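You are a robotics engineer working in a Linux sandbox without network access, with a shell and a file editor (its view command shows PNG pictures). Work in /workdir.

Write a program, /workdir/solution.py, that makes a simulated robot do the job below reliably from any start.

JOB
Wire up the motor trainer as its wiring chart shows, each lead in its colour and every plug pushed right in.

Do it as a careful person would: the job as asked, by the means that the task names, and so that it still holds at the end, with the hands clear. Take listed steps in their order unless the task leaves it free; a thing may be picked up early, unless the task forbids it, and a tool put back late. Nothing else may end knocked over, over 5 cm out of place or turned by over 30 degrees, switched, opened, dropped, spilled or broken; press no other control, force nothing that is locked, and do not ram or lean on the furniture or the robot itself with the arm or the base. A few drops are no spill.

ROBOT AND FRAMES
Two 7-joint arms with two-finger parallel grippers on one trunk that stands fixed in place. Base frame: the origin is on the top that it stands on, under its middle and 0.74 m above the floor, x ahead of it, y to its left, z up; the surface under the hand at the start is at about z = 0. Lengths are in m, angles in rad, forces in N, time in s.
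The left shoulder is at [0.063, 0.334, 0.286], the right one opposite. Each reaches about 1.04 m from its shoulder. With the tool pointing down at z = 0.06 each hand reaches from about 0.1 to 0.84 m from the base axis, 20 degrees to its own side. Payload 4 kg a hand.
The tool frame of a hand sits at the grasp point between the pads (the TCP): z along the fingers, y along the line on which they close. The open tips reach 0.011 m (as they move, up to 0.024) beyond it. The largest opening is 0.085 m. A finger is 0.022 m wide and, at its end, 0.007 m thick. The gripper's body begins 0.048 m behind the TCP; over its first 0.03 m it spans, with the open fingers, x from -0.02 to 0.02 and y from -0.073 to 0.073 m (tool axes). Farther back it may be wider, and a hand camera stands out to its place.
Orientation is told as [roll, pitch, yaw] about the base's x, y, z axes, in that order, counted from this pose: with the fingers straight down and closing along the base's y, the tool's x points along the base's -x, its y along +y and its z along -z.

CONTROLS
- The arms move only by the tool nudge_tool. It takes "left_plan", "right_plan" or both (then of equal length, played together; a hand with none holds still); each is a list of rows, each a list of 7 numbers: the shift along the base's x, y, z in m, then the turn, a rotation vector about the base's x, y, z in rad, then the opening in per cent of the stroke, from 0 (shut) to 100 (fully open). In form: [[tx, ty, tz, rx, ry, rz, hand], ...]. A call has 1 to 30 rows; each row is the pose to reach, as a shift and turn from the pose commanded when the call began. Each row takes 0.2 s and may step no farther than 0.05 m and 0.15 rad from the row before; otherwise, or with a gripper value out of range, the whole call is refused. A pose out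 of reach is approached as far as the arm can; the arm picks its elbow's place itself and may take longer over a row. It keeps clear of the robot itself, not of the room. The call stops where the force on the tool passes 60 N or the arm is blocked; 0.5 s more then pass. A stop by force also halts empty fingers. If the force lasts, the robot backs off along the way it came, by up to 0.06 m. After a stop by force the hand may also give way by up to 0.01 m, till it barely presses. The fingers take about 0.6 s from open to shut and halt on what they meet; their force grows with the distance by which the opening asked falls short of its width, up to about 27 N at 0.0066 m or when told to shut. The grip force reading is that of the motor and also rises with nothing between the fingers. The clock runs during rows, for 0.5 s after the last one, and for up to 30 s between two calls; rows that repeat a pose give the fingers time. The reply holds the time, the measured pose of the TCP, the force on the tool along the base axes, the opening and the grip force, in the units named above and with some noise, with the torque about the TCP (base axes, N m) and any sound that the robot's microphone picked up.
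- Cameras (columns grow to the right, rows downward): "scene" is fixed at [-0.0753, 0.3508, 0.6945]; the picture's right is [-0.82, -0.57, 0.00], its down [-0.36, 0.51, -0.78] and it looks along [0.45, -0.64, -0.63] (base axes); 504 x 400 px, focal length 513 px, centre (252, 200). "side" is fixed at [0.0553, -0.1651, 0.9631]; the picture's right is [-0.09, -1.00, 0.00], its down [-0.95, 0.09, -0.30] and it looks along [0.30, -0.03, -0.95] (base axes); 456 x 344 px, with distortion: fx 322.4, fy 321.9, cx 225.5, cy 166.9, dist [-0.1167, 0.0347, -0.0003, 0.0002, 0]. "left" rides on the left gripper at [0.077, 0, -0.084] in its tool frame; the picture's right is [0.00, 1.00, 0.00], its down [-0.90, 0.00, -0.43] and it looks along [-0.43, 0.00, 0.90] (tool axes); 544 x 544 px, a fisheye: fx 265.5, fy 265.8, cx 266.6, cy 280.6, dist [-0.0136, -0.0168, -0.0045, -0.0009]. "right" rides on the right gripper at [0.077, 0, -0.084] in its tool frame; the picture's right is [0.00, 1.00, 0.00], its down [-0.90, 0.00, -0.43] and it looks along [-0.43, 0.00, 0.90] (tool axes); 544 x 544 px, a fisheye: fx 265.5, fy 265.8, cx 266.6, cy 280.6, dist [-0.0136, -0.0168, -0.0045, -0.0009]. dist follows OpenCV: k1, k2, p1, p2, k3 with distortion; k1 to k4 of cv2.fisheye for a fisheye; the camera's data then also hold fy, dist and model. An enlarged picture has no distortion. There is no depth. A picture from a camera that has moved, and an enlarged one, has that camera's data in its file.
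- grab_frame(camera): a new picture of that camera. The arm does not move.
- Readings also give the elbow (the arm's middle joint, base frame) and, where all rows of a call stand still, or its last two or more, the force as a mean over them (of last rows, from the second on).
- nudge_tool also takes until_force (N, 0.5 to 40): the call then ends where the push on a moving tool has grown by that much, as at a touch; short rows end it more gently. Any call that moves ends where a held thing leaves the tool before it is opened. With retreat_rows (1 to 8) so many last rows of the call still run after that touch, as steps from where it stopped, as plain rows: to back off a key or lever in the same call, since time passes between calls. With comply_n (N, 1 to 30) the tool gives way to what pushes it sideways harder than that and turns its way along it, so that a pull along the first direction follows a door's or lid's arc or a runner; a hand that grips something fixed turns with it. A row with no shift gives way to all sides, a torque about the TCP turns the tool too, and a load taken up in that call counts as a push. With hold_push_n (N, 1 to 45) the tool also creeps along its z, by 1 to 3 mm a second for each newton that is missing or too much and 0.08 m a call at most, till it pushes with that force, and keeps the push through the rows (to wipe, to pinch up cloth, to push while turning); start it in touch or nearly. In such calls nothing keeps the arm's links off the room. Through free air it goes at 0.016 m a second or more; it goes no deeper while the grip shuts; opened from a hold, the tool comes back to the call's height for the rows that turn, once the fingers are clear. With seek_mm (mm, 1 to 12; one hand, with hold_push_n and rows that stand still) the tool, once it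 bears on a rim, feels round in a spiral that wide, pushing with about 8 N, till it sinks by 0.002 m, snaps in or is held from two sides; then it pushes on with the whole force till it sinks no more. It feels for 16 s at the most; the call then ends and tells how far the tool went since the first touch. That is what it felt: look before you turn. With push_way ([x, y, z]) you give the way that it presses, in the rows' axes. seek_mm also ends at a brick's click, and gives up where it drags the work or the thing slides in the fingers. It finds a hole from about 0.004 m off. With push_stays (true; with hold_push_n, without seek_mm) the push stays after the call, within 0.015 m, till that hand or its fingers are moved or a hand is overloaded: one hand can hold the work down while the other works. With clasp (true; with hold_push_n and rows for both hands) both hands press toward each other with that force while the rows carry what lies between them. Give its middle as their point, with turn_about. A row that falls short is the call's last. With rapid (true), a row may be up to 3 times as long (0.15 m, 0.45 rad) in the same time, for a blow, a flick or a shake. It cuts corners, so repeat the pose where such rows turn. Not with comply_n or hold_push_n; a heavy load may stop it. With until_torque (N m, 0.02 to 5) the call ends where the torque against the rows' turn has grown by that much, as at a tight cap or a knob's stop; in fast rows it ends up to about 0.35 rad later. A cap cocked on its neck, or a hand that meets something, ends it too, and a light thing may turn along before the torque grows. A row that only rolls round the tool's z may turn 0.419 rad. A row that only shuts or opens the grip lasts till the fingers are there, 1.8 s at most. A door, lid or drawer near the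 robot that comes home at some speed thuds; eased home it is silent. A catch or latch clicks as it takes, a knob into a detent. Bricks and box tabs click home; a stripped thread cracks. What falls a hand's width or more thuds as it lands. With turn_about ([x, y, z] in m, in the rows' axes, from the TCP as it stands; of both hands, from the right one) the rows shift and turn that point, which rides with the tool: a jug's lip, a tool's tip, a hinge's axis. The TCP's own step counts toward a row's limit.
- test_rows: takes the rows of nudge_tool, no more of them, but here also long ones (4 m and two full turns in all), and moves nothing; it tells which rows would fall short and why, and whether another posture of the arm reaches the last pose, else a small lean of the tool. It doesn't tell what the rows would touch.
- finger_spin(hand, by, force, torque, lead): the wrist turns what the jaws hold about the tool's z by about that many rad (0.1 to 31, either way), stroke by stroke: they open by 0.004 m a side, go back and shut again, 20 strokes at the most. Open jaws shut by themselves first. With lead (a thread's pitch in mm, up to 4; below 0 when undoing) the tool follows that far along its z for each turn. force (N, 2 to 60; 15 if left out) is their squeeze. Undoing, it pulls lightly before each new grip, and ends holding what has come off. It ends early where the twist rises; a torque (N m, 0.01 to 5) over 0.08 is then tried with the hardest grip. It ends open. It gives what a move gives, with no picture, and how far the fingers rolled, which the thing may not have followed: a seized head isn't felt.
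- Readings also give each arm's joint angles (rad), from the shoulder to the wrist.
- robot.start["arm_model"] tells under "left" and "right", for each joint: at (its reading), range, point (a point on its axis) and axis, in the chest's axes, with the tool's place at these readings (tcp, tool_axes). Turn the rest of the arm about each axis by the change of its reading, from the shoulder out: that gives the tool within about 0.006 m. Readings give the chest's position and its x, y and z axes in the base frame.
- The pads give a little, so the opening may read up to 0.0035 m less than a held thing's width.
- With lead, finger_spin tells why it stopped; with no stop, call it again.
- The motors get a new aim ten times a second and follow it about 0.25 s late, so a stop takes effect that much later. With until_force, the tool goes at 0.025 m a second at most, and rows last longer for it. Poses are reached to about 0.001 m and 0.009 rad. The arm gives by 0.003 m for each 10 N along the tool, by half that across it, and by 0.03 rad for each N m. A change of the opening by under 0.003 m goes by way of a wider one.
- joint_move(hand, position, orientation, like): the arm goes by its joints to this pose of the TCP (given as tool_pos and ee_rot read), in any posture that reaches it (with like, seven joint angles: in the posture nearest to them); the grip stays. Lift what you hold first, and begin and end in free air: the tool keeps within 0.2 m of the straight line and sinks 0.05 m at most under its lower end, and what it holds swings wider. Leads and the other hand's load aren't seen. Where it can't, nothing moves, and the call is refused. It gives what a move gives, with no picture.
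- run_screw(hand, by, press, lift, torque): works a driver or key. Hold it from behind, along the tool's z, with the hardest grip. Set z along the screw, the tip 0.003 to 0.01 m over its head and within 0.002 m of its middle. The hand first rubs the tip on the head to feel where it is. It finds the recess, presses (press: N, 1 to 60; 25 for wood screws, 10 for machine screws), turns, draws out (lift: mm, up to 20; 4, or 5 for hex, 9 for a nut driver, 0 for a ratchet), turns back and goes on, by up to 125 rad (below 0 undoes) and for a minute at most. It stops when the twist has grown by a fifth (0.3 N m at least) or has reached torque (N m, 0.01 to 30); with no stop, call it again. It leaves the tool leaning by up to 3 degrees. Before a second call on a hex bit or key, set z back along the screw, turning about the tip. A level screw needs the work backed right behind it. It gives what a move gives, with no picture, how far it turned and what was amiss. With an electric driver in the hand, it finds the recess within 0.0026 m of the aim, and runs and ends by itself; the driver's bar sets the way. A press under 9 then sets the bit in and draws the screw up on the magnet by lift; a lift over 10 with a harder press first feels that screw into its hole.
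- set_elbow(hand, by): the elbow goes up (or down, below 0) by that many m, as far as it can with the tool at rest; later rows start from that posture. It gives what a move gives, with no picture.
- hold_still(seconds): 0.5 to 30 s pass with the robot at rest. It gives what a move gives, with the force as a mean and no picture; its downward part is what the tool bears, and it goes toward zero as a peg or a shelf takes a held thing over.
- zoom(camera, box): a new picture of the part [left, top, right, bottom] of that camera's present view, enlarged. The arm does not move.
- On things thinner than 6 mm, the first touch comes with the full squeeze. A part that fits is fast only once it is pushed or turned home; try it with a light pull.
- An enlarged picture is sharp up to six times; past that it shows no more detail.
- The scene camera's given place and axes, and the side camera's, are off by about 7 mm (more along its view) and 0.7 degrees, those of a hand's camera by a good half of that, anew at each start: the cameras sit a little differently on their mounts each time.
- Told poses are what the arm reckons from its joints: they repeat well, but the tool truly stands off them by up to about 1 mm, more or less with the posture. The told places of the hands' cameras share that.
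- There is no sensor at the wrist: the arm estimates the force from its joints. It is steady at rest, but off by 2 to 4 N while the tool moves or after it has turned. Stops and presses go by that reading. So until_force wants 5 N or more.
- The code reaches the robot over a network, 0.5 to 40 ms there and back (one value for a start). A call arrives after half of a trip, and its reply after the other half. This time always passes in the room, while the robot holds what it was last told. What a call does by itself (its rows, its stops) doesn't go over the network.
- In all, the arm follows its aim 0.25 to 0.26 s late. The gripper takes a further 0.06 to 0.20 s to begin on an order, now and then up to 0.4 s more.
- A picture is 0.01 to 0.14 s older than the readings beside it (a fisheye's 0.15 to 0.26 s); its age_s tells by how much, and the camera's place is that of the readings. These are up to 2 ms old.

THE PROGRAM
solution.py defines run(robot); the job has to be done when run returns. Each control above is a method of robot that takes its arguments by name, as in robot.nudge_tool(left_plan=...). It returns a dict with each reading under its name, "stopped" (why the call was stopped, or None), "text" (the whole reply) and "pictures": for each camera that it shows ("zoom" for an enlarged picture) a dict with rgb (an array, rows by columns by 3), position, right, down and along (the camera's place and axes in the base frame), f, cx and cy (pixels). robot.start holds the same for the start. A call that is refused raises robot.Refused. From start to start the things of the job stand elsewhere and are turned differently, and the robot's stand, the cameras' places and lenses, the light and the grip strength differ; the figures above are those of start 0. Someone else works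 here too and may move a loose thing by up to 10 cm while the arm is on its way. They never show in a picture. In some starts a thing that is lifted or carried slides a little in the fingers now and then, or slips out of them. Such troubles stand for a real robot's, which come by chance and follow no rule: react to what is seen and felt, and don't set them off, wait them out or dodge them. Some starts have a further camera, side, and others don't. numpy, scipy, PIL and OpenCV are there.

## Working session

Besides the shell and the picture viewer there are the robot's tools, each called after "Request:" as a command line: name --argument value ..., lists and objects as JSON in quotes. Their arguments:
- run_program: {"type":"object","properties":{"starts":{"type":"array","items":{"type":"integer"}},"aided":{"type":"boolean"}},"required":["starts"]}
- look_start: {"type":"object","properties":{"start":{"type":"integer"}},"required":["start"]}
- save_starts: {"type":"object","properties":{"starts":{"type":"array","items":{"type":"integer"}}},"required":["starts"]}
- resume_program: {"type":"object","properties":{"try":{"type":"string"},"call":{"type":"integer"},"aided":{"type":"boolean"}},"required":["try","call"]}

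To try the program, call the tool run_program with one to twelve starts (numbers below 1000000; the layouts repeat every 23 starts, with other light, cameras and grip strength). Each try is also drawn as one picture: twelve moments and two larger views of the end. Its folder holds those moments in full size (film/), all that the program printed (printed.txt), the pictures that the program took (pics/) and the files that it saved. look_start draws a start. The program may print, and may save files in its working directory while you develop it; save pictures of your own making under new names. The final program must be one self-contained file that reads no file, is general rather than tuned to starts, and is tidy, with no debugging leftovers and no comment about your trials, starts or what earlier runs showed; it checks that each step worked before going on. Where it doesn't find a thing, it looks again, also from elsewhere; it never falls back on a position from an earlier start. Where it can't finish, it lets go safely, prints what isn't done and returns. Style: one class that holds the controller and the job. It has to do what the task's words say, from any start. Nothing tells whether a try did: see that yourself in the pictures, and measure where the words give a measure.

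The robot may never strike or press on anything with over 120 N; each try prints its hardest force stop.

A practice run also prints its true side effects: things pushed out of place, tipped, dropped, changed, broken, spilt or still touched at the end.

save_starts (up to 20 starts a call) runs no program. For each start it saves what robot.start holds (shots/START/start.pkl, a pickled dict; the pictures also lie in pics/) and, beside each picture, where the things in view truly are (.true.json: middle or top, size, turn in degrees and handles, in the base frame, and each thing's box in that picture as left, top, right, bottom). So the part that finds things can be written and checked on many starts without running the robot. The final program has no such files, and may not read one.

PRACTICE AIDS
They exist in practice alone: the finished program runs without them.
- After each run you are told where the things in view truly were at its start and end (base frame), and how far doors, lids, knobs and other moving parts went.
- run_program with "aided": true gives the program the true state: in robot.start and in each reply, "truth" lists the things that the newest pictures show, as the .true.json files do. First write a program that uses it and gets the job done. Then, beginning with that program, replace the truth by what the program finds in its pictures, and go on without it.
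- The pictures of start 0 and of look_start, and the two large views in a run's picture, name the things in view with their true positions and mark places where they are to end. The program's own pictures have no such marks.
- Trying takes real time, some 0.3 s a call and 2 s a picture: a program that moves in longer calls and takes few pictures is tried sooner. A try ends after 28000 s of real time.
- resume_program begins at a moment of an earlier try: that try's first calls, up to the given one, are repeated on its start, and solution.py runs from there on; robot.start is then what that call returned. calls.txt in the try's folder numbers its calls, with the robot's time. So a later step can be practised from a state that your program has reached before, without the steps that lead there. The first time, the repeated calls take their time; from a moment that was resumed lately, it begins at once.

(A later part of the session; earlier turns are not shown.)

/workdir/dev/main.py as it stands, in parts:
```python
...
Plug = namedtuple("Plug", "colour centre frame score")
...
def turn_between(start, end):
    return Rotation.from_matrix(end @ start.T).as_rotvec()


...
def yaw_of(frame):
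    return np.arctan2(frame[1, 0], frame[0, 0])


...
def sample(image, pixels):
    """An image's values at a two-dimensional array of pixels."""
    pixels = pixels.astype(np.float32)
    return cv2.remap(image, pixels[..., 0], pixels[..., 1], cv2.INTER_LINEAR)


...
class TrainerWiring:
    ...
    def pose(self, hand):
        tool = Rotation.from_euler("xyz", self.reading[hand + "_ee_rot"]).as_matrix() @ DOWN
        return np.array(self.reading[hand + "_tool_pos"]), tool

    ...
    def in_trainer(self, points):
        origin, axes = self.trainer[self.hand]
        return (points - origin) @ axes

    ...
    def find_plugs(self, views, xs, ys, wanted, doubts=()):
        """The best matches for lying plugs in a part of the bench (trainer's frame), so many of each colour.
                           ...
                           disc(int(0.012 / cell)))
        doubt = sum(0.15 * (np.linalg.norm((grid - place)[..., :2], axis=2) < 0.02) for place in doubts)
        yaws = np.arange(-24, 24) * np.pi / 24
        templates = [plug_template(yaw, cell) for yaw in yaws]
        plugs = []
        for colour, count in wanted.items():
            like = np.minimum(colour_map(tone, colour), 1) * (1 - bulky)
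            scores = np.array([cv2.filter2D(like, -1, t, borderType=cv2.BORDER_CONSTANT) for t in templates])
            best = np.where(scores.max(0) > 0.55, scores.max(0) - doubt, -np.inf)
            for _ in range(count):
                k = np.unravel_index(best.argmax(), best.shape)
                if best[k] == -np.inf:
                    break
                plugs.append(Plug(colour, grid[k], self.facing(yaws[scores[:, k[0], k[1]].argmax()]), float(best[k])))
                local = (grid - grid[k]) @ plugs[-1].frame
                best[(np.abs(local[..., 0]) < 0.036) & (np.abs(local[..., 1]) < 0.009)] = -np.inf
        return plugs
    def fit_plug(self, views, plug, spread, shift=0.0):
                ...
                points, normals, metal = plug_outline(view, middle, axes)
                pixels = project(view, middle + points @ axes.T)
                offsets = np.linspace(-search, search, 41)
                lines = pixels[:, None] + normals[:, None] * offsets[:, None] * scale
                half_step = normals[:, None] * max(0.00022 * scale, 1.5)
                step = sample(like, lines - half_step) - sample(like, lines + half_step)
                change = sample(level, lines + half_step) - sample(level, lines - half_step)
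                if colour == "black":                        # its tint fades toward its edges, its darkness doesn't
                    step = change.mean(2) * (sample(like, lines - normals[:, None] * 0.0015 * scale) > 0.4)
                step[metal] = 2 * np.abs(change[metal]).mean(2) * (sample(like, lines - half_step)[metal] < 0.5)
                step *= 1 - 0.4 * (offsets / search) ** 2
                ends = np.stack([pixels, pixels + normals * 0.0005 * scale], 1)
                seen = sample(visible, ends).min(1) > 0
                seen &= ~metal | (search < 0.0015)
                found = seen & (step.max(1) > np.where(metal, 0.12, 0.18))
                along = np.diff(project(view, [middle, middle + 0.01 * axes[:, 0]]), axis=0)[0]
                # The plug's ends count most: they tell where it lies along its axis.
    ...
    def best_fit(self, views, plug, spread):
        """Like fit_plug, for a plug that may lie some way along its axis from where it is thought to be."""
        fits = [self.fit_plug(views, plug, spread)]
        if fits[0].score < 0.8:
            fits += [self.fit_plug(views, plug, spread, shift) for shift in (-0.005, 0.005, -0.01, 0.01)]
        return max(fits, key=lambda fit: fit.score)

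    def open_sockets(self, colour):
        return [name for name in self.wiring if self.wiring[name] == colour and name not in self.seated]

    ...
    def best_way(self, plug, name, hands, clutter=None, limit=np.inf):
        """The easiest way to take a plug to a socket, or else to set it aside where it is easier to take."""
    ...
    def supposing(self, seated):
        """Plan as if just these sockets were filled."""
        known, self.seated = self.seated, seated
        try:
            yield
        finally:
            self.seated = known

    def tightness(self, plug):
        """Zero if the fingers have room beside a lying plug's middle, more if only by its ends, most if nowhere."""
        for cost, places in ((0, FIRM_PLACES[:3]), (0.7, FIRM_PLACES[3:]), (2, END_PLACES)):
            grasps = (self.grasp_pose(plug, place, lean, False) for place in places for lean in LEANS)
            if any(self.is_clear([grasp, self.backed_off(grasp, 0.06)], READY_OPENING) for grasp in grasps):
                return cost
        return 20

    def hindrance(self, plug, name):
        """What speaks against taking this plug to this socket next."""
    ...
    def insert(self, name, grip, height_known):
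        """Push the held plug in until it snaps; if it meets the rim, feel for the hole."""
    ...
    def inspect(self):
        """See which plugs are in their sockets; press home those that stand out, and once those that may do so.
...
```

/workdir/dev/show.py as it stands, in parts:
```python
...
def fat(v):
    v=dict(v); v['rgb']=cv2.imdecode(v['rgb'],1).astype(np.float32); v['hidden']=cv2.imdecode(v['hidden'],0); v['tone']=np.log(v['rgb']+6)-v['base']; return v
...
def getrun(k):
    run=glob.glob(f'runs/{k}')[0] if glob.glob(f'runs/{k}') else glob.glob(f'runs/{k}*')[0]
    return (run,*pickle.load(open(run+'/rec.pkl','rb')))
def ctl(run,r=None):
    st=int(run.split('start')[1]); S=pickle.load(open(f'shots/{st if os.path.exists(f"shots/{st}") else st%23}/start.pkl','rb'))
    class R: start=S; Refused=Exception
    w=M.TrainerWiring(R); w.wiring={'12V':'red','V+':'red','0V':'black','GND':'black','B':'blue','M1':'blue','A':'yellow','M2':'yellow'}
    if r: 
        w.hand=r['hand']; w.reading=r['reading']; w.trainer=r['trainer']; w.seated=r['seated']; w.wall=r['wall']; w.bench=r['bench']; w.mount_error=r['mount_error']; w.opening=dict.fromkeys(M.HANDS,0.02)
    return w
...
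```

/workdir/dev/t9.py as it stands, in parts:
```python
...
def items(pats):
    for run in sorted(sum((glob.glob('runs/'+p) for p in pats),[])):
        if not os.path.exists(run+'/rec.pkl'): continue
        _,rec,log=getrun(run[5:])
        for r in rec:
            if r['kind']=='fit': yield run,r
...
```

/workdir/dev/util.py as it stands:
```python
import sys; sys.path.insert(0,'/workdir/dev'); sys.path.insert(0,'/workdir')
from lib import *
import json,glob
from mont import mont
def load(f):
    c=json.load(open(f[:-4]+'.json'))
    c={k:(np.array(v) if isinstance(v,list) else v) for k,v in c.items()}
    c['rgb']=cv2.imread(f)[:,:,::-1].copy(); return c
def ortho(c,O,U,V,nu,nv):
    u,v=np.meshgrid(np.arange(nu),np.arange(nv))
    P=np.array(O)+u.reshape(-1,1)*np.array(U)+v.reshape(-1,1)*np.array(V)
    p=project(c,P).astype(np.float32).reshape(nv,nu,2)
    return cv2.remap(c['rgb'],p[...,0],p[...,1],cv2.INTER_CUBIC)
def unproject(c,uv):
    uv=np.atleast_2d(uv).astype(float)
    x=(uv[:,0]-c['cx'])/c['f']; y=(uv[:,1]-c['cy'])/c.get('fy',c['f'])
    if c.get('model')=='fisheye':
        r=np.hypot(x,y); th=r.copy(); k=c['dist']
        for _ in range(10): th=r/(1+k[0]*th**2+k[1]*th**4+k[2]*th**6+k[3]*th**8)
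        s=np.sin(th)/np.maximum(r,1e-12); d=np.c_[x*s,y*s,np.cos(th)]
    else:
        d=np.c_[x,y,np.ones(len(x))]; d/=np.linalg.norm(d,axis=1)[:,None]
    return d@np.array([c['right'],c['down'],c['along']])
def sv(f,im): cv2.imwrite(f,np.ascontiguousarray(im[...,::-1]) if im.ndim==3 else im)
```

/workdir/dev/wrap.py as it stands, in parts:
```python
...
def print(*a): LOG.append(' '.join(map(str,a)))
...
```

View /workdir/v/a.png

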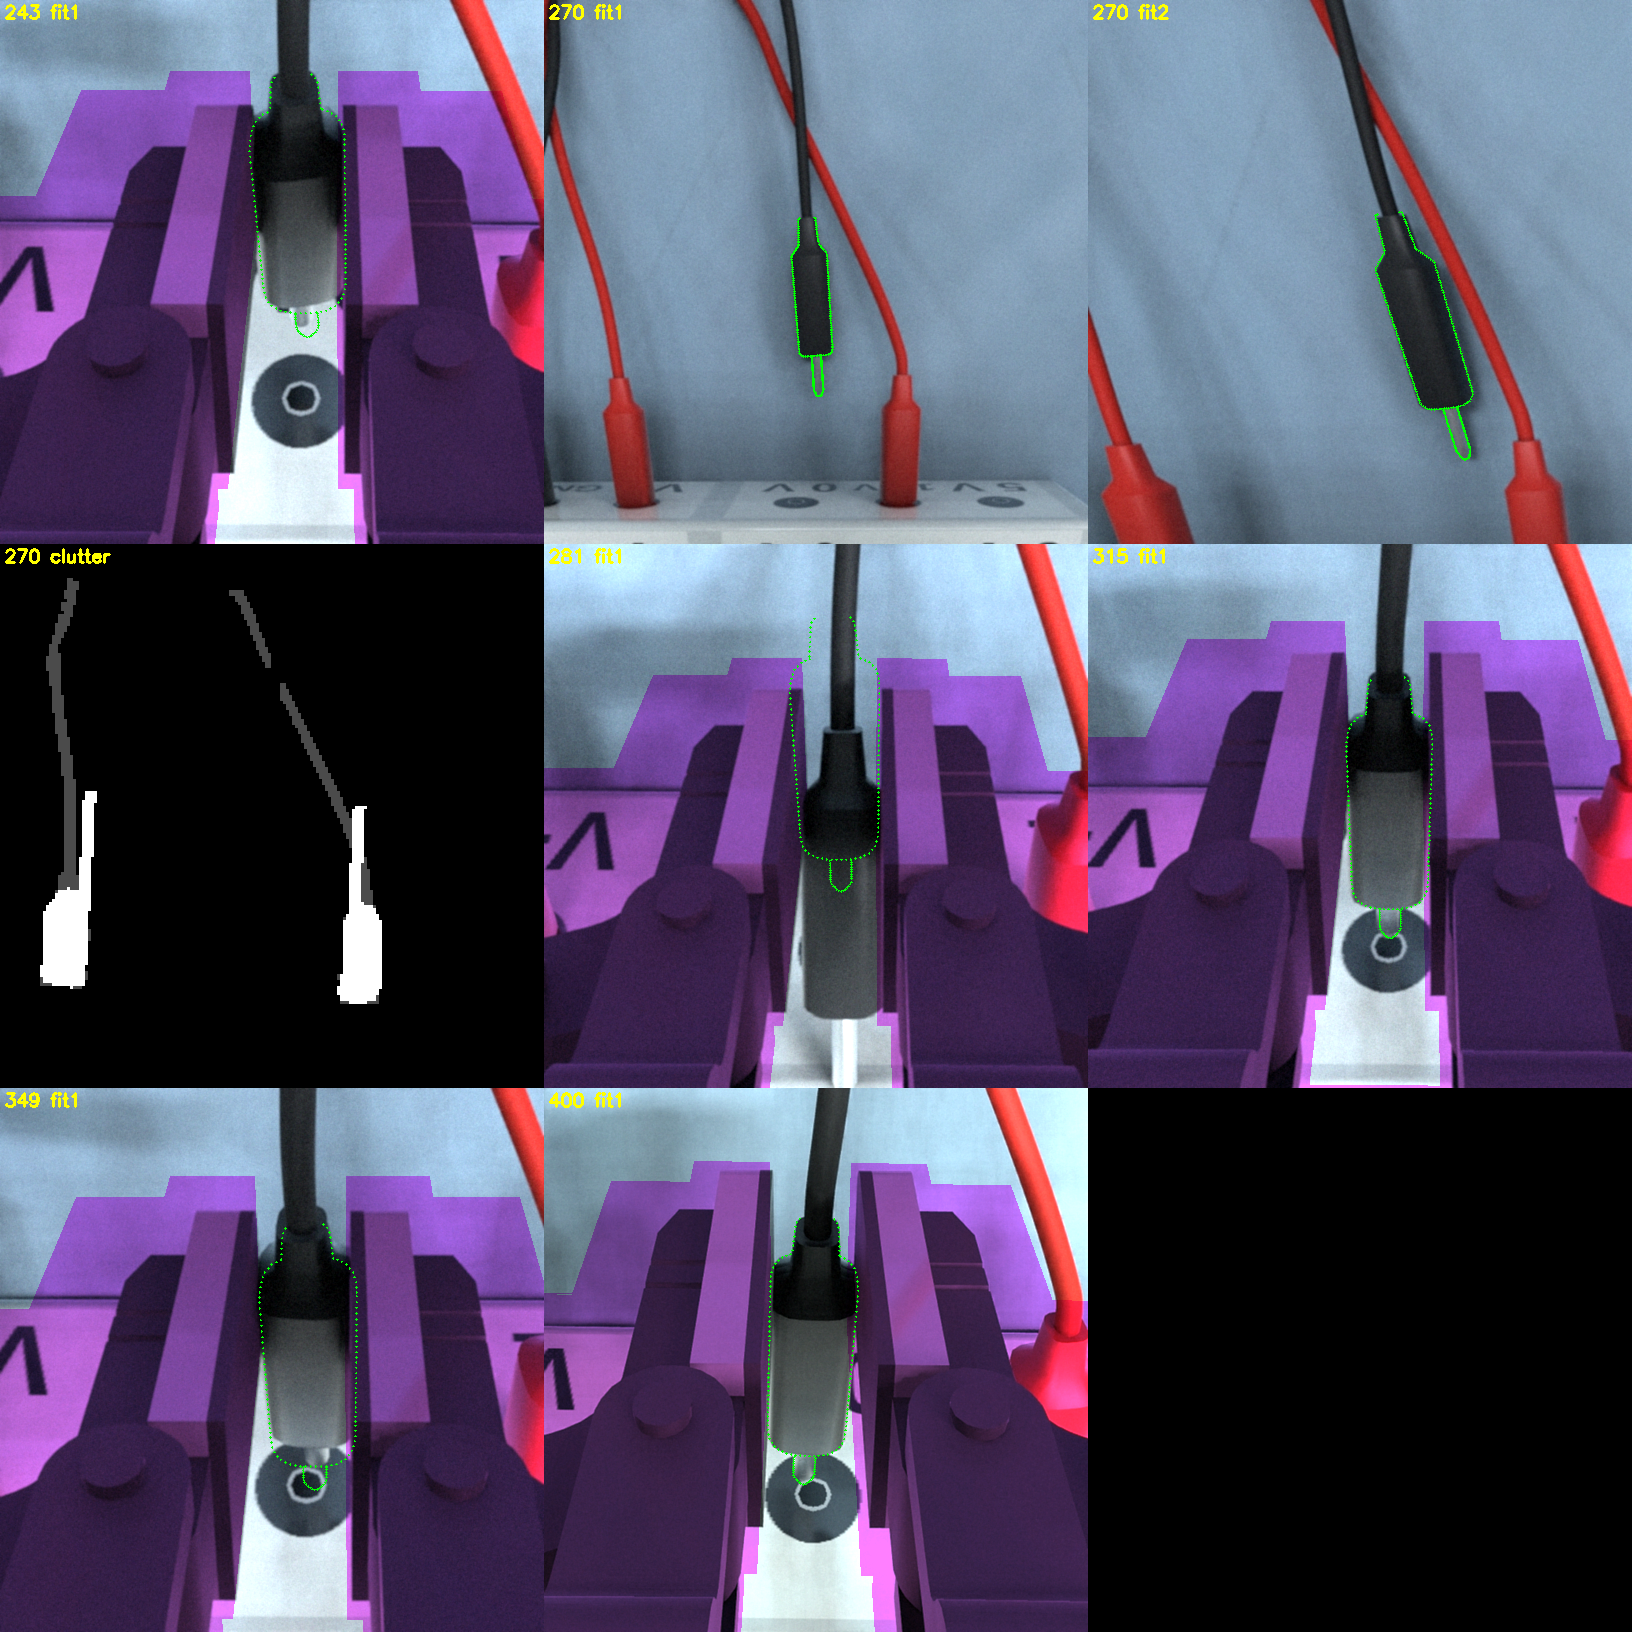

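```bash
cd /workdir; cat dev/t28.py | head -50; for s in 221541 317014 339301 355424 414396 603916 62082 850062; do echo == $s; python3 dev/brief.py 039_start$s 3 6 | cut -c1-110; done
```

```text
"""offline: first survey in each run at which a look-ahead on finger room changes the choice"""
from show import *
import re
class Old(M.TrainerWiring):
    def tightness(self, plug): return 0
seen={}
for run in sorted(sum((glob.glob('runs/'+g) for g in sys.argv[1:]),[]),key=lambda r:int(r.split('start')[1])%23):
    lay=int(run.split('start')[1])%23
    seen[lay]=seen.get(lay,0)+1
    if seen[lay]>3: continue
    rec,log=pickle.load(open(run+'/rec.pkl','rb')); o=[]
    for r in rec:
        if r['kind']!='find' or len(r['views'])<2 or not r['out']: continue
        w=ctl(run,r); w.ready=list(M.HANDS); w.loose=[M.Plug(*p) for p in r['out']]
        w.aim={h:w.pose(h) for h in M.HANDS}
        res=[]
        for cls in (Old,M.TrainerWiring):
            w.__class__=cls
            try: p,n,way=w.choose_move()
            except TypeError: res.append(None); continue
            res.append((n,np.round(w.in_trainer(p.centre)[:2]*1000).astype(int).tolist(),round(float(w.hindrance(p,n)),2),round(float(way.cost),2),way.hand[0],way.place,way.aside))
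        if res[0] and res[0][:2]!=res[1][:2]:
            o.append(f"#{r['n']} seated {sorted(r['seated'])} {res[0]} -> {res[1]}\n      loose "+' '.join(f"{p.colour[:3]}{np.round(w.in_trainer(p.centre)[:2]*1000).astype(int).tolist()}y{np.degrees(M.yaw_of(p.frame)):.0f}" for p in w.loose)); break
    if o: print(lay,run[5:8]+run[14:],*o)
== 221541
#119 yel(-133,-192) y-75>M2 @125 z9 s1.00 l p-4 l0.0  L[0,0] X[0,0] ok
#143 red(-127,23) y8>V+ @149 z7 s0.99 l p-4 l0.0  L[0,0] X[0,0] ok
#167 red(-83,107) y8>12V @173 z8 s1.00 l p-4 l0.0  L[-0,-5] X[-8,-8] ok
#201 bla(-52,110) y8>0V @207 z8 s0.93 l p-4 l0.0  L[0,0] X[0,0] ok
#225 bla(-47,180) y15>GND @231 z10 s0.83 l p-10 l0.0  L[-22,-0] X[0,0] ok
== 317014
#119 yel(-133,-192) y-75>M2 @125 z9 s1.00 l p-4 l0.0  L[0,0] X[-0,-12] ok
#143 red(-125,23) y7>V+ @149 z6 s1.00 l p-4 l0.0  L[0,0] X[0,0] ok
#167 bla(-43,119) y7>GND @173 z7 s0.92 l p-1 l0.0  L[4,0] X[0,0] ok
#195 bla(-49,171) y37>0V @201 z10 s0.91 l p-4 l0.0  L[0,0] X[0,0] ok
#221 red(-64,122) y22>12V @227 z9 s0.93 l p-10 l0.0  L[-0,22] X[8,12] ok
== 339301
#119 yel(-133,-192) y-75>M2 @125 z9 s0.98 l p-4 l0.0  L[0,0] X[0,0] ok
#143 red(-127,23) y8>V+ @149 z7 s1.00 l p-4 l0.0  L[0,0] X[0,0] ok
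#167 bla(-44,119) y8>GND @173 z6 s0.90 l p-4 l0.0  L[8,0] X[4,0] ok
#195 bla(-49,171) y38>0V @201 z9 s0.85 l p-4 l0.0  L[0,0] X[0,0] ok
#219 red(-65,122) y23>12V @225 z8 s0.94 l p-4 l0.0  L[-0,16] X[-0,12] ok
== 355424
#119 yel(-133,-192) y-75>M2 @125 z8 s1.00 l p-4 l0.0  L[0,0] X[0,0] ok
#143 red(-127,23) y8>V+ @149 z7 s1.00 l p-4 l0.0  L[0,0] X[0,0] ok
#167 red(-85,107) y8>12V @173 z8 s1.00 l p-4 l0.0  L[-0,-5] X[0,-12] ok
#201 bla(-41,108) y8>GND @207 z8 s0.98 l p-4 l0.0  L[0,0] X[0,0] ok
#225 bla(-37,182) y23>0V @231 z11 s0.84 l p-13 l-0.3  L[0,5] X[0,0] !black plug isn't seen as i
== 414396
#119 yel(-133,-192) y-75>M2 @125 z8 s1.00 l p-4 l0.0  L[0,0] X[0,0] ok
#143 red(-125,23) y7>V+ @149 z7 s1.00 l p-4 l0.0  L[0,0] X[0,0] ok
#167 bla(-43,119) y7>GND @173 z5 s0.87 l p-4 l0.0  L[6,0] X[4,-0] ok
#195 bla(-49,170) y37>0V @201 z9 s0.91 l p-4 l0.0  L[0,0] X[0,0] ok
#219 red(-67,122) y22>12V @225 z8 s0.93 l p-4 l0.0  L[0,16] X[-0,12] ok
== 603916
#119 yel(-133,-192) y-75>M2 @125 z8 s1.00 l p-4 l-0.15  L[0,0] X[0,0] ok
#143 red(-125,23) y8>V+ @149 z7 s1.00 l p-4 l0.0  L[0,0] X[0,0] ok
#167 bla(-43,119) y8>GND @173 z6 s0.88 l p-1 l0.0  L[4,0] X[0,0] ok
#195 bla(-50,170) y38>0V @201 z11 s0.85 l p-4 l0.0  L[0,0] X[0,0] ok
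#221 red(-70,128) y30>12V @227 z7 s0.92 l p-7 l0.0  L[-0,16] X[4,8] ok
== 62082
#119 yel(-133,-192) y-75>M2 @125 z8 s0.99 l p-4 l0.0  L[0,0] X[0,0] ok
#143 red(-125,23) y8>V+ @149 z6 s1.00 l p-4 l0.0  L[0,0] X[0,0] ok
#167 bla(-43,119) y8>GND @173 z7 s0.90 l p-1 l0.0  L[4,-0] X[0,0] ok
#195 bla(-49,170) y38>0V @201 z10 s0.89 l p-4 l0.0  L[0,0] X[0,0] ok
#219 red(-64,123) y23>12V @225 z8 s0.94 l p-7 l0.0  L[-0,16] X[-0,12] ok
== 850062
#119 yel(-133,-192) y-75>M2 @125 z8 s1.00 l p-4 l0.0  L[0,0] X[0,0] ok
#143 red(-127,23) y8>V+ @149 z6 s1.00 l p-4 l0.0  L[0,0] X[0,0] ok
#167 red(-85,107) y8>12V @173 z7 s1.00 l p-4 l0.0  L[-0,-5] X[-8,-8] ok
#201 bla(-52,110) y8>GND @207 z7 s0.91 l p-4 l0.0  L[0,0] X[0,0] ok
#225 bla(-37,182) y23>0V @231 z11 s0.85 l p-13 l-0.3  L[-0,5] X[0,0] !black plug isn't seen as i
#264 bla(-55,129) y0>0V @270 z9 s0.87 l p-4 l0.0  L[10,-0] X[0,0] !black plug isn't seen as i
```

```bash
cd /workdir; cat > dev/t40.py <<'E'
"""statistics of picks by place and lean"""
import glob,re,subprocess,collections,sys
C=collections.defaultdict(collections.Counter); ex=collections.defaultdict(list)
for run in sorted(glob.glob('runs/*/log.txt')):
    name=run.split('/')[1]
    if int(name[:3])<int(sys.argv[1]): continue
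    cur=None
    for l in open(run):
        if l.startswith('  WAY'):
            try: w=eval(re.search(r'\(.*\)',l).group(0))
            except Exception: cur=None; continue
            cur=(round(w[1]*1000),w[2],'aside' if len(w)>4 and w[4] is not None else '')
        elif cur and 'snapped' in l: C[cur]['ok']+=1; cur=None
        elif cur and l.startswith('setback'):
            k=re.sub(r'red|black|blue|yellow','',l[9:].strip())[4:34].strip(); C[cur][k]+=1
            if 'aside' not in k: ex[cur].append(name[:3]+'/'+name[9:])
            cur=None
for k in sorted(C): print(k,dict(C[k]),set(ex[k]) if len(set(ex[k]))<5 else len(set(ex[k])))
E
python3 dev/t40.py 20
```

```text
(-39, -0.15, 'aside') {"fingers don't hold the  plug a": 1, 'plug had to be set aside firs': 2} {'027/196429'}
(-39, 0.0, 'aside') {'plug had to be set aside firs': 7, 'plug was held back on its way': 1} {'039/850062'}
(-31, -0.15, 'aside') {'plug had to be set aside firs': 1} set()
(-31, 0.0, 'aside') {'plug had to be set aside firs': 9, "fingers don't hold the  plug a": 1} {'028/18'}
(-19, -0.15, 'aside') {'plug had to be set aside firs': 2, 'fingers met something beside t': 1} {'039/850062'}
(-19, 0.0, 'aside') {'plug had to be set aside firs': 1} set()
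(-16, -0.15, 'aside') {'plug had to be set aside firs': 1} set()
(-13, -0.3, '') {"plug isn't seen as it should": 4, 'fingers met something beside t': 1, "fingers don't hold the  plug a": 2} 6
(-13, -0.15, '') {'ok': 2, "plug isn't seen as it should": 1, "fingers don't hold the  plug a": 1, 'fingers met something beside t': 1, 'plug has slid too far in the': 2} {'028/12', '039/850062', '026/108542', '028/9'}
(-13, 0.0, '') {'ok': 16, 'fingers met something beside t': 2, "hand didn't get where it was s": 1, "fingers don't hold the  plug a": 1} {'035/512445', '023/298529', '028/9'}
(-10, -0.3, '') {'ok': 1, "plug isn't seen as it should": 1} {'039/850062'}
(-10, -0.15, '') {'ok': 1} set()
(-10, 0.0, '') {"plug isn't seen as it should": 1, 'fingers met something beside t': 7, 'ok': 4, "fingers don't hold the  plug a": 6} 6
(-7, -0.3, '') {'ok': 1, 'fingers met something beside t': 1} {'028/9'}
(-7, 0.0, '') {'ok': 10, 'fingers met something beside t': 1, "fingers don't hold the  plug a": 1} {'035/221541', '029/9'}
(-4, -0.3, '') {'ok': 1} set()
(-4, -0.15, '') {'ok': 45} set()
(-4, 0.0, '') {'ok': 822, 'fingers met something beside t': 10, "plug isn't seen as it should": 3, "fingers don't hold the  plug a": 11, 'plug was held back on its way': 4} 12
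(-4, 0.15, '') {'ok': 6, 'fingers met something beside t': 1} {'028/9'}
(-1, 0.0, '') {'ok': 28, "fingers don't hold the  plug a": 5, 'fingers met something beside t': 1} {'035/221541', '031/305859', '023/298529'}
(10, 0.0, 'aside') {'plug had to be set aside firs': 2} set()
(10, 0.15, 'aside') {"fingers don't hold the  plug a": 1} {'028/9'}
```

```bash
cd /workdir; cat > dev/t41.py <<'E'
"""held black fits: scores over all recorded runs"""
from show import *
import collections
rows=[]
for run in sorted(glob.glob('runs/0[2-3]*/rec.pkl')):
    name=run.split('/')[1]
    if int(name[:3])<22: continue
    try: rec,log=pickle.load(open(run,'rb'))
    except Exception: continue
    for r in rec:
        if r['kind']=='fit' and r.get('held') and r['out'][0]=='black':
            rows.append((name,r))
pickle.dump(rows,open('/tmp/heldblack.pkl','wb'))
s=np.array([r['out'][3] for _,r in rows]); print(len(s),np.percentile(s,[1,5,10,25,50,75]).round(2))
for n,r in sorted(rows,key=lambda x:x[1]['out'][3])[:24]: print(n,r['n'],round(r['out'][3],2),bool(r['truth']),end=' | ')
E
PYTHONPATH=dev python3 dev/t41.py; du -sh /tmp/heldblack.pkl; nproc
```

```text
2Traceback (most recent call last):
  File "/workdir/dev/t41.py", line 2, in <module>
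    from show import *
  File "/workdir/dev/show.py", line 2, in <module>
    from util import *
  File "/workdir/dev/util.py", line 2, in <module>
    from lib import *
  File "/workdir/dev/lib.py", line 1, in <module>
    import numpy as np, cv2, pickle, time
ModuleNotFoundError: No module named 'cv2'
du: cannot access '/tmp/heldblack.pkl': No such file or directory
```

```bash
cd /workdir; python3 dev/t41.py; du -sh /tmp/heldblack.pkl; nproc
```

```text
236 [0.12 0.52 0.6  0.67 0.71 0.77]
026_start108542 241 0.0 False | 039_start355424 249 0.0 False | 027_start314097 135 0.09 False | 039_start850062 281 0.18 False | 029_start5 217 0.27 True | 039_start850062 243 0.35 False | 039_start850062 349 0.37 False | 028_start6 208 0.42 True | 028_start6 206 0.45 True | 027_start314097 170 0.47 False | 028_start6 242 0.48 True | 039_start355424 243 0.49 False | 027_start944492 162 0.53 False | 026_start674856 132 0.54 False | 039_start850062 400 0.56 False | 023_start298529 277 0.56 False | 023_start824015 182 0.58 False | 032_start139684 205 0.58 False | 023_start874313 180 0.58 False | 025_start473261 132 0.59 False | 025_start75482 133 0.59 False | 025_start269820 182 0.59 False | 029_start43 60 0.59 True | 022_start29552 184 0.6 False | 85M	/tmp/heldblack.pkl
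2
```

```bash
cd /workdir; cat > dev/t42.py <<'E'
"""held black fits: old gate against a gate on warmth alone"""
from show import *
import inspect,textwrap
rows=pickle.load(open('/tmp/heldblack.pkl','rb'))
src=textwrap.dedent(inspect.getsource(M.TrainerWiring.fit_plug))
def variant(a,b):
    assert a in src; g={}; exec(src.replace(a,b),M.__dict__,g); return type('V',(M.TrainerWiring,),g)
old='(sample(like, lines - normals[:, None] * 0.0015 * scale) > 0.4)'
V={'old':M.TrainerWiring,
   'warm':variant(old,'(np.abs(sample(level, lines - normals[:, None] * 0.0015 * scale) @ (1, 0, -1) - 0.3) < 0.26)'),
   'none':variant(old,'1')}
out=[]
for name,r in rows:
    w=ctl('runs/'+name,r); v=[fat(x) for x in r['views']]; a=r['args']; plug=M.Plug(*a[0]); res={}
    for k,c in V.items():
        w.__class__=c; f=w.best_fit(v,plug,a[1]); res[k]=f
    T=None
    if r['truth']:
        TT=[t for t in r['truth'] if t['name']=='black plug']
        if TT: T=min(TT,key=lambda t:np.linalg.norm(t['centre']-res['old'].centre))
    out.append((name,r['n'],res,T))
pickle.dump([(n,k,{a:tuple(b) for a,b in r.items()},T) for n,k,r,T in out],open('/tmp/t42.pkl','wb'))
for k in V:
    s=np.array([r[k].score for _,_,r,_ in out]); d=np.array([np.linalg.norm(r[k].centre+r[k].frame[:,0]*.029-r['old'].centre-r['old'].frame[:,0]*.029) for _,_,r,_ in out])*1000
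    e=np.array([r[k].frame.T@(r[k].centre+r[k].frame[:,0]*0.002-T['centre']) for _,_,r,T in out if T])*1000
    print(k,np.percentile(s,[1,5,10,25,50,75]).round(2),'tip change',np.percentile(d,[50,90,97]).round(2),'err',len(e),np.median(np.abs(e),0).round(2),np.percentile(np.abs(e),90,0).round(2))
for n,k,r,T in sorted(out,key=lambda x:x[2]['old'].score)[:16]: print(n,k,[round(float(f.score),2) for f in r.values()])
E
time python3 dev/t42.py
```

```text
old [0.12 0.52 0.6  0.67 0.71 0.77] tip change [0. 0. 0.] err 50 [0.79 0.49 0.38] [1.75 1.59 0.86]
warm [0.12 0.54 0.6  0.66 0.7  0.76] tip change [0.05 0.44 1.58] err 50 [0.72 0.49 0.42] [1.71 1.35 0.89]
none [0.25 0.59 0.64 0.68 0.73 0.78] tip change [0.06 0.48 1.86] err 50 [0.71 0.55 0.39] [1.6  1.35 0.92]
026_start108542 241 [0.0, 0.0, 0.0]
039_start355424 249 [0.0, 0.0, 0.0]
027_start314097 135 [0.09, 0.09, 0.38]
039_start850062 281 [0.18, 0.18, 0.18]
029_start5 217 [0.27, 0.36, 0.39]
039_start850062 243 [0.35, 0.52, 0.66]
039_start850062 349 [0.37, 0.44, 0.56]
028_start6 208 [0.42, 0.61, 0.73]
028_start6 206 [0.45, 0.59, 0.7]
027_start314097 170 [0.47, 0.43, 0.47]
028_start6 242 [0.48, 0.54, 0.54]
039_start355424 243 [0.49, 0.49, 0.54]
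027_start944492 162 [0.53, 0.53, 0.61]
026_start674856 132 [0.54, 0.54, 0.64]
039_start850062 400 [0.56, 0.64, 0.72]
023_start298529 277 [0.56, 0.57, 0.56]
real	4m12.371s
user	4m11.430s
sys	0m0.739s
```

```bash
cd /workdir; cat > dev/t43.py <<'E'
"""costs of all moves at one survey"""
from show import *
for spec in sys.argv[1:]:
    k,n=spec.split(':'); run,rec,log=getrun(k)
    r=[r for r in rec if r['kind']=='find' and r['n']==int(n)][-1]
    w=ctl(run,r); w.ready=list(M.HANDS); w.loose=[M.Plug(*p) for p in r['out']]; w.aim={h:w.pose(h) for h in M.HANDS}
    print(spec,sorted(w.seated))
    for p in w.loose:
        for name in w.open_sockets(p.colour):
            way=w.best_way(p,name,w.ready); T=[]
            for o in w.loose:
                if o is not p:
                    with w.supposing(w.seated|{name}): t=w.tightness(o)
                    T.append((w.tightness(o),t))
            print('  ',p.colour,np.round(w.in_trainer(p.centre)[:2]*1000),'y%.0f s%.2f'%(np.degrees(M.yaw_of(p.frame)),p.score),name,'hind %.2f'%w.hindrance(p,name),'way %.2f'%way.cost,way[1:-1],T)
E
python3 dev/t43.py 039_start850062:167 039_start355424:167 039_start221541:167 039_start62082:167 039_start317014:167
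python3 - <<'E'
import sys; sys.path.insert(0,'dev')
from show import *
run,rec,log=getrun('039_start850062')
for r in rec:
    if r['kind']=='fit' and r.get('held') and r['n']>240:
        w=ctl(run,r); p,t=w.pose(w.hand); a=r['args'][0]
        print(r['n'],np.round(t.T@(a[1]-p)*1000,1),np.round(t.T@(r['out'][1]-p)*1000,1),np.round(np.degrees(M.turn_between(a[2],r['out'][2])),1),r['args'][1])
E
```

```text
039_start850062:167 ['A', 'B', 'M1', 'M2', 'V+']
   red [-85. 107.] y8 s1.30 12V hind 1.65 way 0.05 ('left', -0.004, 0.0, False, None) [(0, 0), (0, 0)]
   black [-50. 174.] y8 s1.22 0V hind 3.36 way 0.07 ('left', -0.004, 0.0, False, None) [(0, 0), (0, 0)]
   black [-50. 174.] y8 s1.22 GND hind 6.19 way 0.08 ('left', -0.004, 0.0, False, None) [(0, 0), (0, 0)]
   black [-55. 116.] y-165 s1.14 0V hind 5.40 way 4.35 ('left', -0.004, 0.0, True, 1.0) [(0, 0), (0, 0)]
   black [-55. 116.] y-165 s1.14 GND hind 1.07 way 4.35 ('left', -0.004, 0.0, True, 1.0) [(0, 0), (0, 0)]
039_start355424:167 ['A', 'B', 'M1', 'M2', 'V+']
   red [-85. 107.] y8 s1.30 12V hind 1.65 way 0.05 ('left', -0.004, 0.0, False, None) [(0, 0), (0, 0)]
   black [-50. 174.] y15 s1.21 0V hind 3.36 way 0.07 ('left', -0.004, 0.0, False, None) [(0, 0), (0, 0)]
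   black [-50. 174.] y15 s1.21 GND hind 6.19 way 0.08 ('left', -0.004, 0.0, False, None) [(0, 0), (0, 0)]
   black [-55. 116.] y-165 s1.13 0V hind 5.40 way 4.35 ('left', -0.004, 0.0, True, 1.0) [(0, 0), (0, 0)]
   black [-55. 116.] y-165 s1.13 GND hind 1.07 way 4.35 ('left', -0.004, 0.0, True, 1.0) [(0, 0), (0, 0)]
039_start221541:167 ['A', 'B', 'M1', 'M2', 'V+']
   red [-83. 107.] y8 s1.29 12V hind 1.66 way 0.05 ('left', -0.004, 0.0, False, None) [(0, 0), (0, 0)]
   black [-49. 174.] y8 s1.20 0V hind 3.37 way 0.07 ('left', -0.004, 0.0, False, None) [(0, 0), (0, 0)]
   black [-49. 174.] y8 s1.20 GND hind 6.19 way 0.08 ('left', -0.004, 0.0, False, None) [(0, 0), (0, 0)]
   black [-55. 116.] y-165 s1.16 0V hind 5.41 way 1.50 ('right', -0.004, 0.15, False, None) [(0, 0), (0, 0)]
   black [-55. 116.] y-165 s1.16 GND hind 1.07 way 1.51 ('right', -0.004, 0.15, False, None) [(0, 0), (0, 0)]
039_start62082:167 ['A', 'B', 'M1', 'M2', 'V+']
   red [-85. 105.] y8 s1.29 12V hind 1.78 way 0.05 ('left', -0.004, 0.0, False, None) [(0, 0), (0, 0)]
   black [-52. 173.] y15 s1.16 0V hind 3.40 way 0.06 ('left', -0.004, 0.0, False, None) [(0, 0), (0, 0)]
   black [-52. 173.] y15 s1.16 GND hind 6.19 way 0.07 ('left', -0.004, 0.0, False, None) [(0, 0), (0, 0)]
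   black [-43. 119.] y8 s1.07 0V hind 5.32 way 0.05 ('left', -0.004, 0.0, False, None) [(0, 0), (0, 0)]
   black [-43. 119.] y8 s1.07 GND hind 1.08 way 0.06 ('left', -0.004, 0.0, False, None) [(0, 0), (0, 0)]
039_start317014:167 ['A', 'B', 'M1', 'M2', 'V+']
   red [-85. 105.] y7 s1.29 12V hind 1.79 way 0.05 ('left', -0.004, 0.0, False, None) [(0, 0), (0, 0)]
   black [-50. 173.] y7 s1.24 0V hind 3.40 way 0.07 ('left', -0.004, 0.0, False, None) [(0, 0), (0, 0)]
   black [-50. 173.] y7 s1.24 GND hind 6.19 way 0.07 ('left', -0.004, 0.0, False, None) [(0, 0), (0, 0)]
   black [-43. 119.] y7 s1.15 0V hind 5.32 way 0.05 ('left', -0.004, 0.0, False, None) [(0, 0), (0, 0)]
   black [-43. 119.] y7 s1.15 GND hind 1.08 way 0.06 ('left', -0.004, 0.0, False, None) [(0, 0), (0, 0)]
243 [-12.4   0.   24.5] [-11.6   0.6  26.5] [-0.   1.9  0.8] [0.0015, 0.0015, 0.003, 0.08, 0.015]
281 [-4.   0.  18.6] [-3.1 -0.4 20.8] [-0.   0.7  0.1] [0.0015, 0.0015, 0.003, 0.08, 0.015]
315 [-12.5  -0.   23.5] [-21.    0.3  24.8] [ 0.  -0.2 -0.7] [0.005, 0.0015, 0.0015, 0.08, 0.015]
349 [-10.    0.   26.4] [-18.7   0.9  27.8] [ 0.  -2.5  0.4] [0.005, 0.0015, 0.0015, 0.08, 0.015]
400 [-13.   -0.   23.7] [-20.6   0.4  24.1] [-0.  -1.1 -1.3] [0.005, 0.0015, 0.0015, 0.08, 0.015]
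722 [-4.  -0.  18.7] [-4.8  0.1 16.9] [ 0.  -2.6  0.2] [0.0015, 0.0015, 0.003, 0.08, 0.015]
```

```bash
cd /workdir; python3 dev/show.py 039_start850062 167
```

```text
(no output)
```

View /workdir/v/a.png

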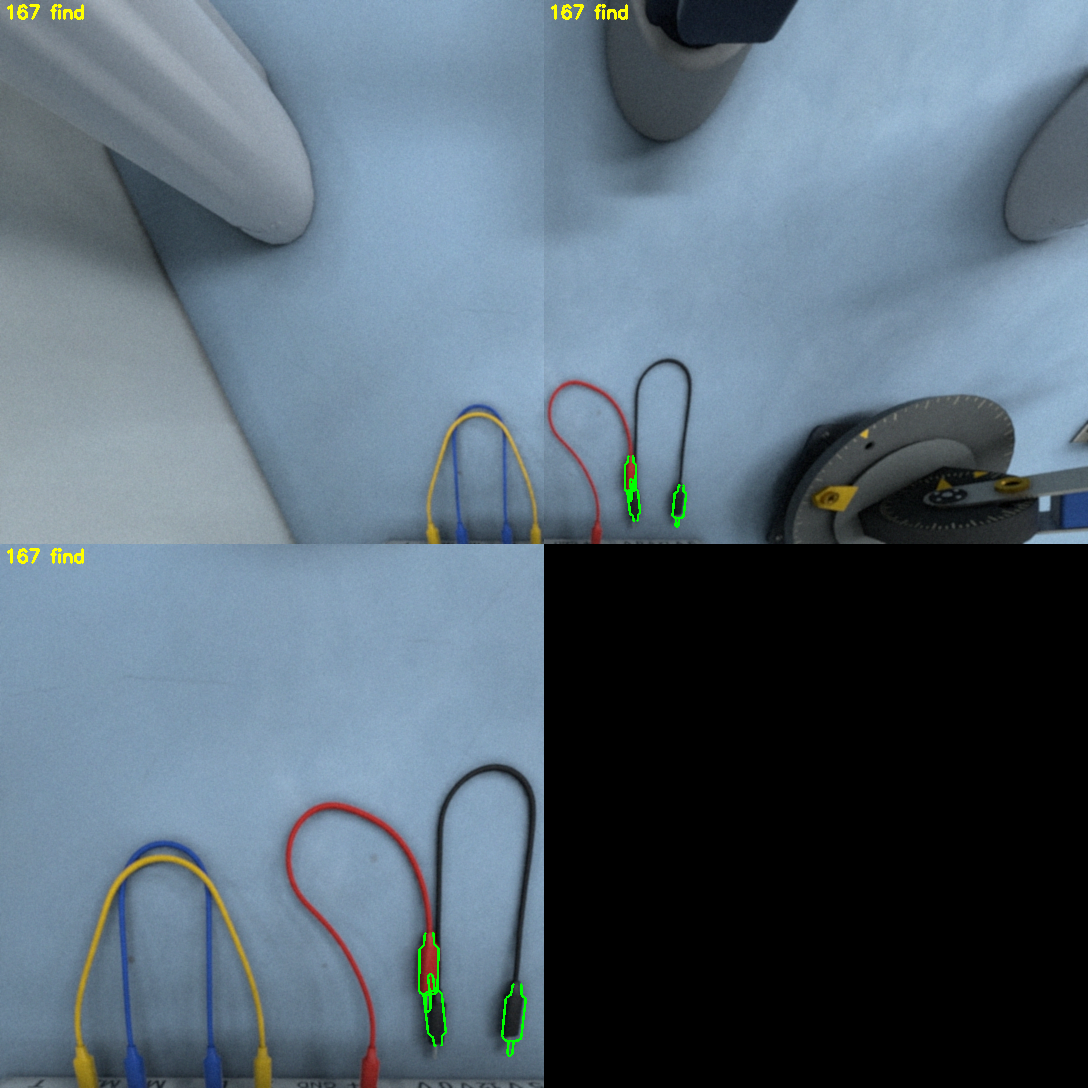

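```bash
cd /workdir; cat > dev/t44.py <<'E'
"""recorded finds with plugs that point away from the trainer: effect of a direction prior"""
from show import *
import inspect,textwrap,collections
src=textwrap.dedent(inspect.getsource(M.TrainerWiring.find_plugs))
a="        best = np.where(scores.max(0)"
assert a in src; g={}; exec(src.replace(a,"        scores += 0.15 * np.minimum(np.cos(yaws), 0)[:, None, None]\n"+a),M.__dict__,g); V=type('V',(M.TrainerWiring,),g)
n=0; seen=collections.Counter()
for run in sorted(glob.glob('runs/0[2-3]*/rec.pkl')):
    name=run.split('/')[1]
    if int(name[:3])<22: continue
    try: rec,log=pickle.load(open(run,'rb'))
    except Exception: continue
    for r in rec:
        if r['kind']!='find' or len(r['views'])<2: continue
        n+=1
        back=[M.Plug(*p) for p in r['out'] if p[2][0,0]<-0.1 and p[3]>0.8]
        if not back: continue
        lay=int(name.split('start')[1])%23; seen[lay]+=1
        if seen[lay]>7: continue
        w=ctl('runs/'+name,r); w.__class__=V
        new=w.find_plugs([fat(v) for v in r['views']],*r['args'])
        f=lambda p:f"{p.colour[:3]}{np.round(w.in_trainer(p.centre)[:2]*1000).astype(int).tolist()} y{np.degrees(M.yaw_of(p.frame)):.0f} s{p.score:.2f}"
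        for p in back:
            q=min((q for q in new if q.colour==p.colour),key=lambda q:np.linalg.norm(q.centre-p.centre),default=None)
            print(lay,name[:3],name[9:],r['n'],f(p),'->',q and f(q))
print(n,seen)
E
time python3 dev/t44.py | tail -60
```

```text
1 022 633605 119 bla[-130, 191] y-165 s1.11 -> None
15 022 829924 207 bla[-146, 150] y180 s0.82 -> bla[-112, 140] y7 s0.79
5 023 15967 216 bla[-67, 156] y-157 s1.00 -> None
5 023 15967 242 bla[-79, 156] y98 s1.16 -> None
12 023 298529 258 bla[-65, 150] y-143 s1.00 -> None
22 023 373243 168 bla[-139, 171] y180 s0.84 -> None
5 025 731520 216 bla[-67, 156] y-157 s0.94 -> None
5 026 108542 216 bla[-65, 158] y-157 s0.97 -> None
5 026 215745 216 bla[-70, 155] y-158 s0.91 -> None
9 027 196429 124 bla[-61, 72] y172 s1.12 -> None
5 027 403931 216 bla[-68, 156] y-157 s0.98 -> None
5 027 403931 242 bla[-86, 141] y105 s1.03 -> None
12 028 12 300 bla[-131, 125] y-172 s1.07 -> None
6 028 6 71 bla[-79, 176] y-180 s0.99 -> None
6 028 6 95 bla[-79, 176] y-180 s0.98 -> None
6 028 6 120 bla[-79, 176] y-180 s1.01 -> None
9 028 9 365 blu[-86, -7] y-172 s0.95 -> None
9 028 9 389 blu[-82, -37] y-150 s0.97 -> blu[-67, -28] y38 s0.95
9 028 9 394 blu[-92, -22] y-150 s0.93 -> blu[-92, -22] y-150 s0.80
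9 028 9 399 blu[-82, -37] y-150 s0.81 -> blu[-68, -25] y45 s0.77
9 028 9 404 blu[-86, -19] y-150 s0.92 -> blu[-73, -15] y23 s0.82
9 028 9 429 blu[-82, -37] y-150 s0.95 -> None
1077 Counter({5: 39, 9: 14, 6: 3, 12: 2, 1: 1, 15: 1, 22: 1})
real	0m19.359s
user	0m10.474s
sys	0m3.070s
```

```bash
cd /workdir; sed -i "s/\*r\['args'\])/*r['args'][:2],collections.Counter(p[0] for p in r['out']))/; s/seen\[lay\]>7/seen[lay]>(40 if lay==5 else 6)/" dev/t44.py; python3 dev/t44.py | cut -c1-100 | awk '{k=$1" "$4" "$6; if (c[k]++<2) print}' | tail -50
```

```text
15 022 829924 207 bla[-146, 150] y180 s0.82 -> bla[-112, 140] y7 s0.79
5 023 15967 216 bla[-67, 156] y-157 s1.00 -> bla[-61, 158] y30 s0.93
5 023 15967 242 bla[-79, 156] y98 s1.16 -> bla[-79, 156] y98 s1.14
12 023 298529 258 bla[-65, 150] y-143 s1.00 -> bla[-55, 159] y37 s1.23
22 023 373243 168 bla[-139, 171] y180 s0.84 -> bla[-89, 114] y-8 s1.20
5 025 731520 216 bla[-67, 156] y-157 s0.94 -> bla[-55, 159] y23 s0.90
5 026 108542 216 bla[-65, 158] y-157 s0.97 -> bla[-59, 159] y30 s0.89
5 026 215745 216 bla[-70, 155] y-158 s0.91 -> bla[-62, 158] y30 s0.79
9 027 196429 124 bla[-61, 72] y172 s1.12 -> bla[-47, 69] y-15 s1.11
5 027 403931 242 bla[-86, 141] y105 s1.03 -> bla[-86, 141] y105 s0.99
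12 028 12 300 bla[-131, 125] y-172 s1.07 -> bla[-112, 126] y15 s1.05
6 028 6 71 bla[-79, 176] y-180 s0.99 -> bla[-68, 177] y0 s0.92
6 028 6 95 bla[-79, 176] y-180 s0.98 -> bla[-70, 177] y0 s0.87
6 028 6 120 bla[-79, 176] y-180 s1.01 -> bla[-70, 177] y0 s0.89
9 028 9 365 blu[-86, -7] y-172 s0.95 -> blu[-74, -6] y8 s1.18
9 028 9 389 blu[-82, -37] y-150 s0.97 -> blu[-67, -28] y38 s1.25
9 028 9 394 blu[-92, -22] y-150 s0.93 -> blu[-76, -16] y23 s1.18
9 028 9 399 blu[-82, -37] y-150 s0.81 -> blu[-68, -25] y45 s1.07
9 028 9 404 blu[-86, -19] y-150 s0.92 -> blu[-73, -15] y23 s1.27
5 031 305859 235 bla[-184, 152] y-165 s0.84 -> bla[-50, 171] y7 s1.23
5 032 512445 167 bla[-53, 116] y-165 s1.15 -> bla[-43, 119] y8 s1.15
5 032 512445 204 bla[-193, 281] y98 s1.28 -> bla[-193, 281] y98 s1.26
5 032 512445 237 bla[-193, 281] y98 s1.28 -> bla[-193, 281] y98 s1.26
5 032 512445 261 bla[-142, 132] y120 s1.26 -> bla[-142, 132] y120 s1.18
5 035 221541 167 bla[-55, 116] y-165 s1.12 -> bla[-43, 119] y8 s1.11
5 035 221541 301 red[-94, -16] y-180 s1.13 -> red[-14, -25] y-15 s1.11
5 035 221541 368 bla[-49, 173] y-165 s0.96 -> bla[-26, 179] y15 s1.13
5 035 221541 401 bla[-37, 219] y-180 s1.15 -> bla[-25, 219] y0 s1.14
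5 035 221541 401 bla[-55, 174] y-157 s0.90 -> bla[-32, 183] y23 s1.16
5 035 221541 432 bla[-37, 219] y-180 s1.13 -> bla[-26, 221] y8 s1.12
5 035 221541 432 bla[-74, 170] y-165 s0.81 -> bla[-31, 185] y23 s1.19
5 035 221541 437 bla[-38, 218] y-180 s1.12 -> bla[-26, 218] y0 s1.10
5 035 221541 437 bla[-50, 176] y-165 s0.81 -> bla[-29, 183] y23 s1.15
5 035 221541 447 bla[-35, 219] y-180 s1.14 -> bla[-23, 219] y0 s1.07
5 035 221541 447 bla[-52, 176] y-157 s0.83 -> bla[-31, 185] y23 s1.18
5 035 221541 480 bla[-37, 219] y-180 s1.15 -> bla[-26, 221] y0 s1.13
5 035 221541 485 bla[-38, 218] y-180 s1.12 -> bla[-28, 218] y8 s1.11
5 035 221541 485 bla[-52, 177] y-157 s0.81 -> bla[-29, 186] y23 s1.13
5 035 221541 495 bla[-35, 219] y-180 s1.13 -> bla[-25, 221] y8 s1.06
5 035 512445 323 bla[-74, 162] y-150 s0.87 -> bla[-53, 176] y30 s1.13
5 035 528499 194 bla[-58, 177] y180 s0.83 -> bla[-50, 179] y15 s0.78
5 035 528499 223 bla[-43, 180] y-173 s1.08 -> bla[-38, 182] y22 s1.08
5 035 850062 544 bla[-127, 137] y-97 s0.91 -> bla[-128, 164] y98 s1.20
5 039 221541 201 bla[-61, 170] y-172 s1.09 -> bla[-50, 170] y8 s1.08
5 039 850062 709 bla[-80, 129] y-157 s0.95 -> bla[-67, 135] y30 s1.25
5 039 850062 779 bla[-149, 126] y-150 s0.80 -> bla[-23, 156] y8 s1.15
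5 039 850062 784 bla[-47, 150] y173 s0.84 -> bla[-23, 147] y0 s0.97
5 039 850062 805 bla[-149, 126] y-150 s0.82 -> bla[-23, 156] y8 s1.14
5 039 850062 858 bla[-70, 156] y-180 s0.88 -> bla[-23, 158] y8 s1.22
1077 Counter({5: 39, 9: 14, 6: 3, 12: 2, 1: 1, 15: 1, 22: 1})
```

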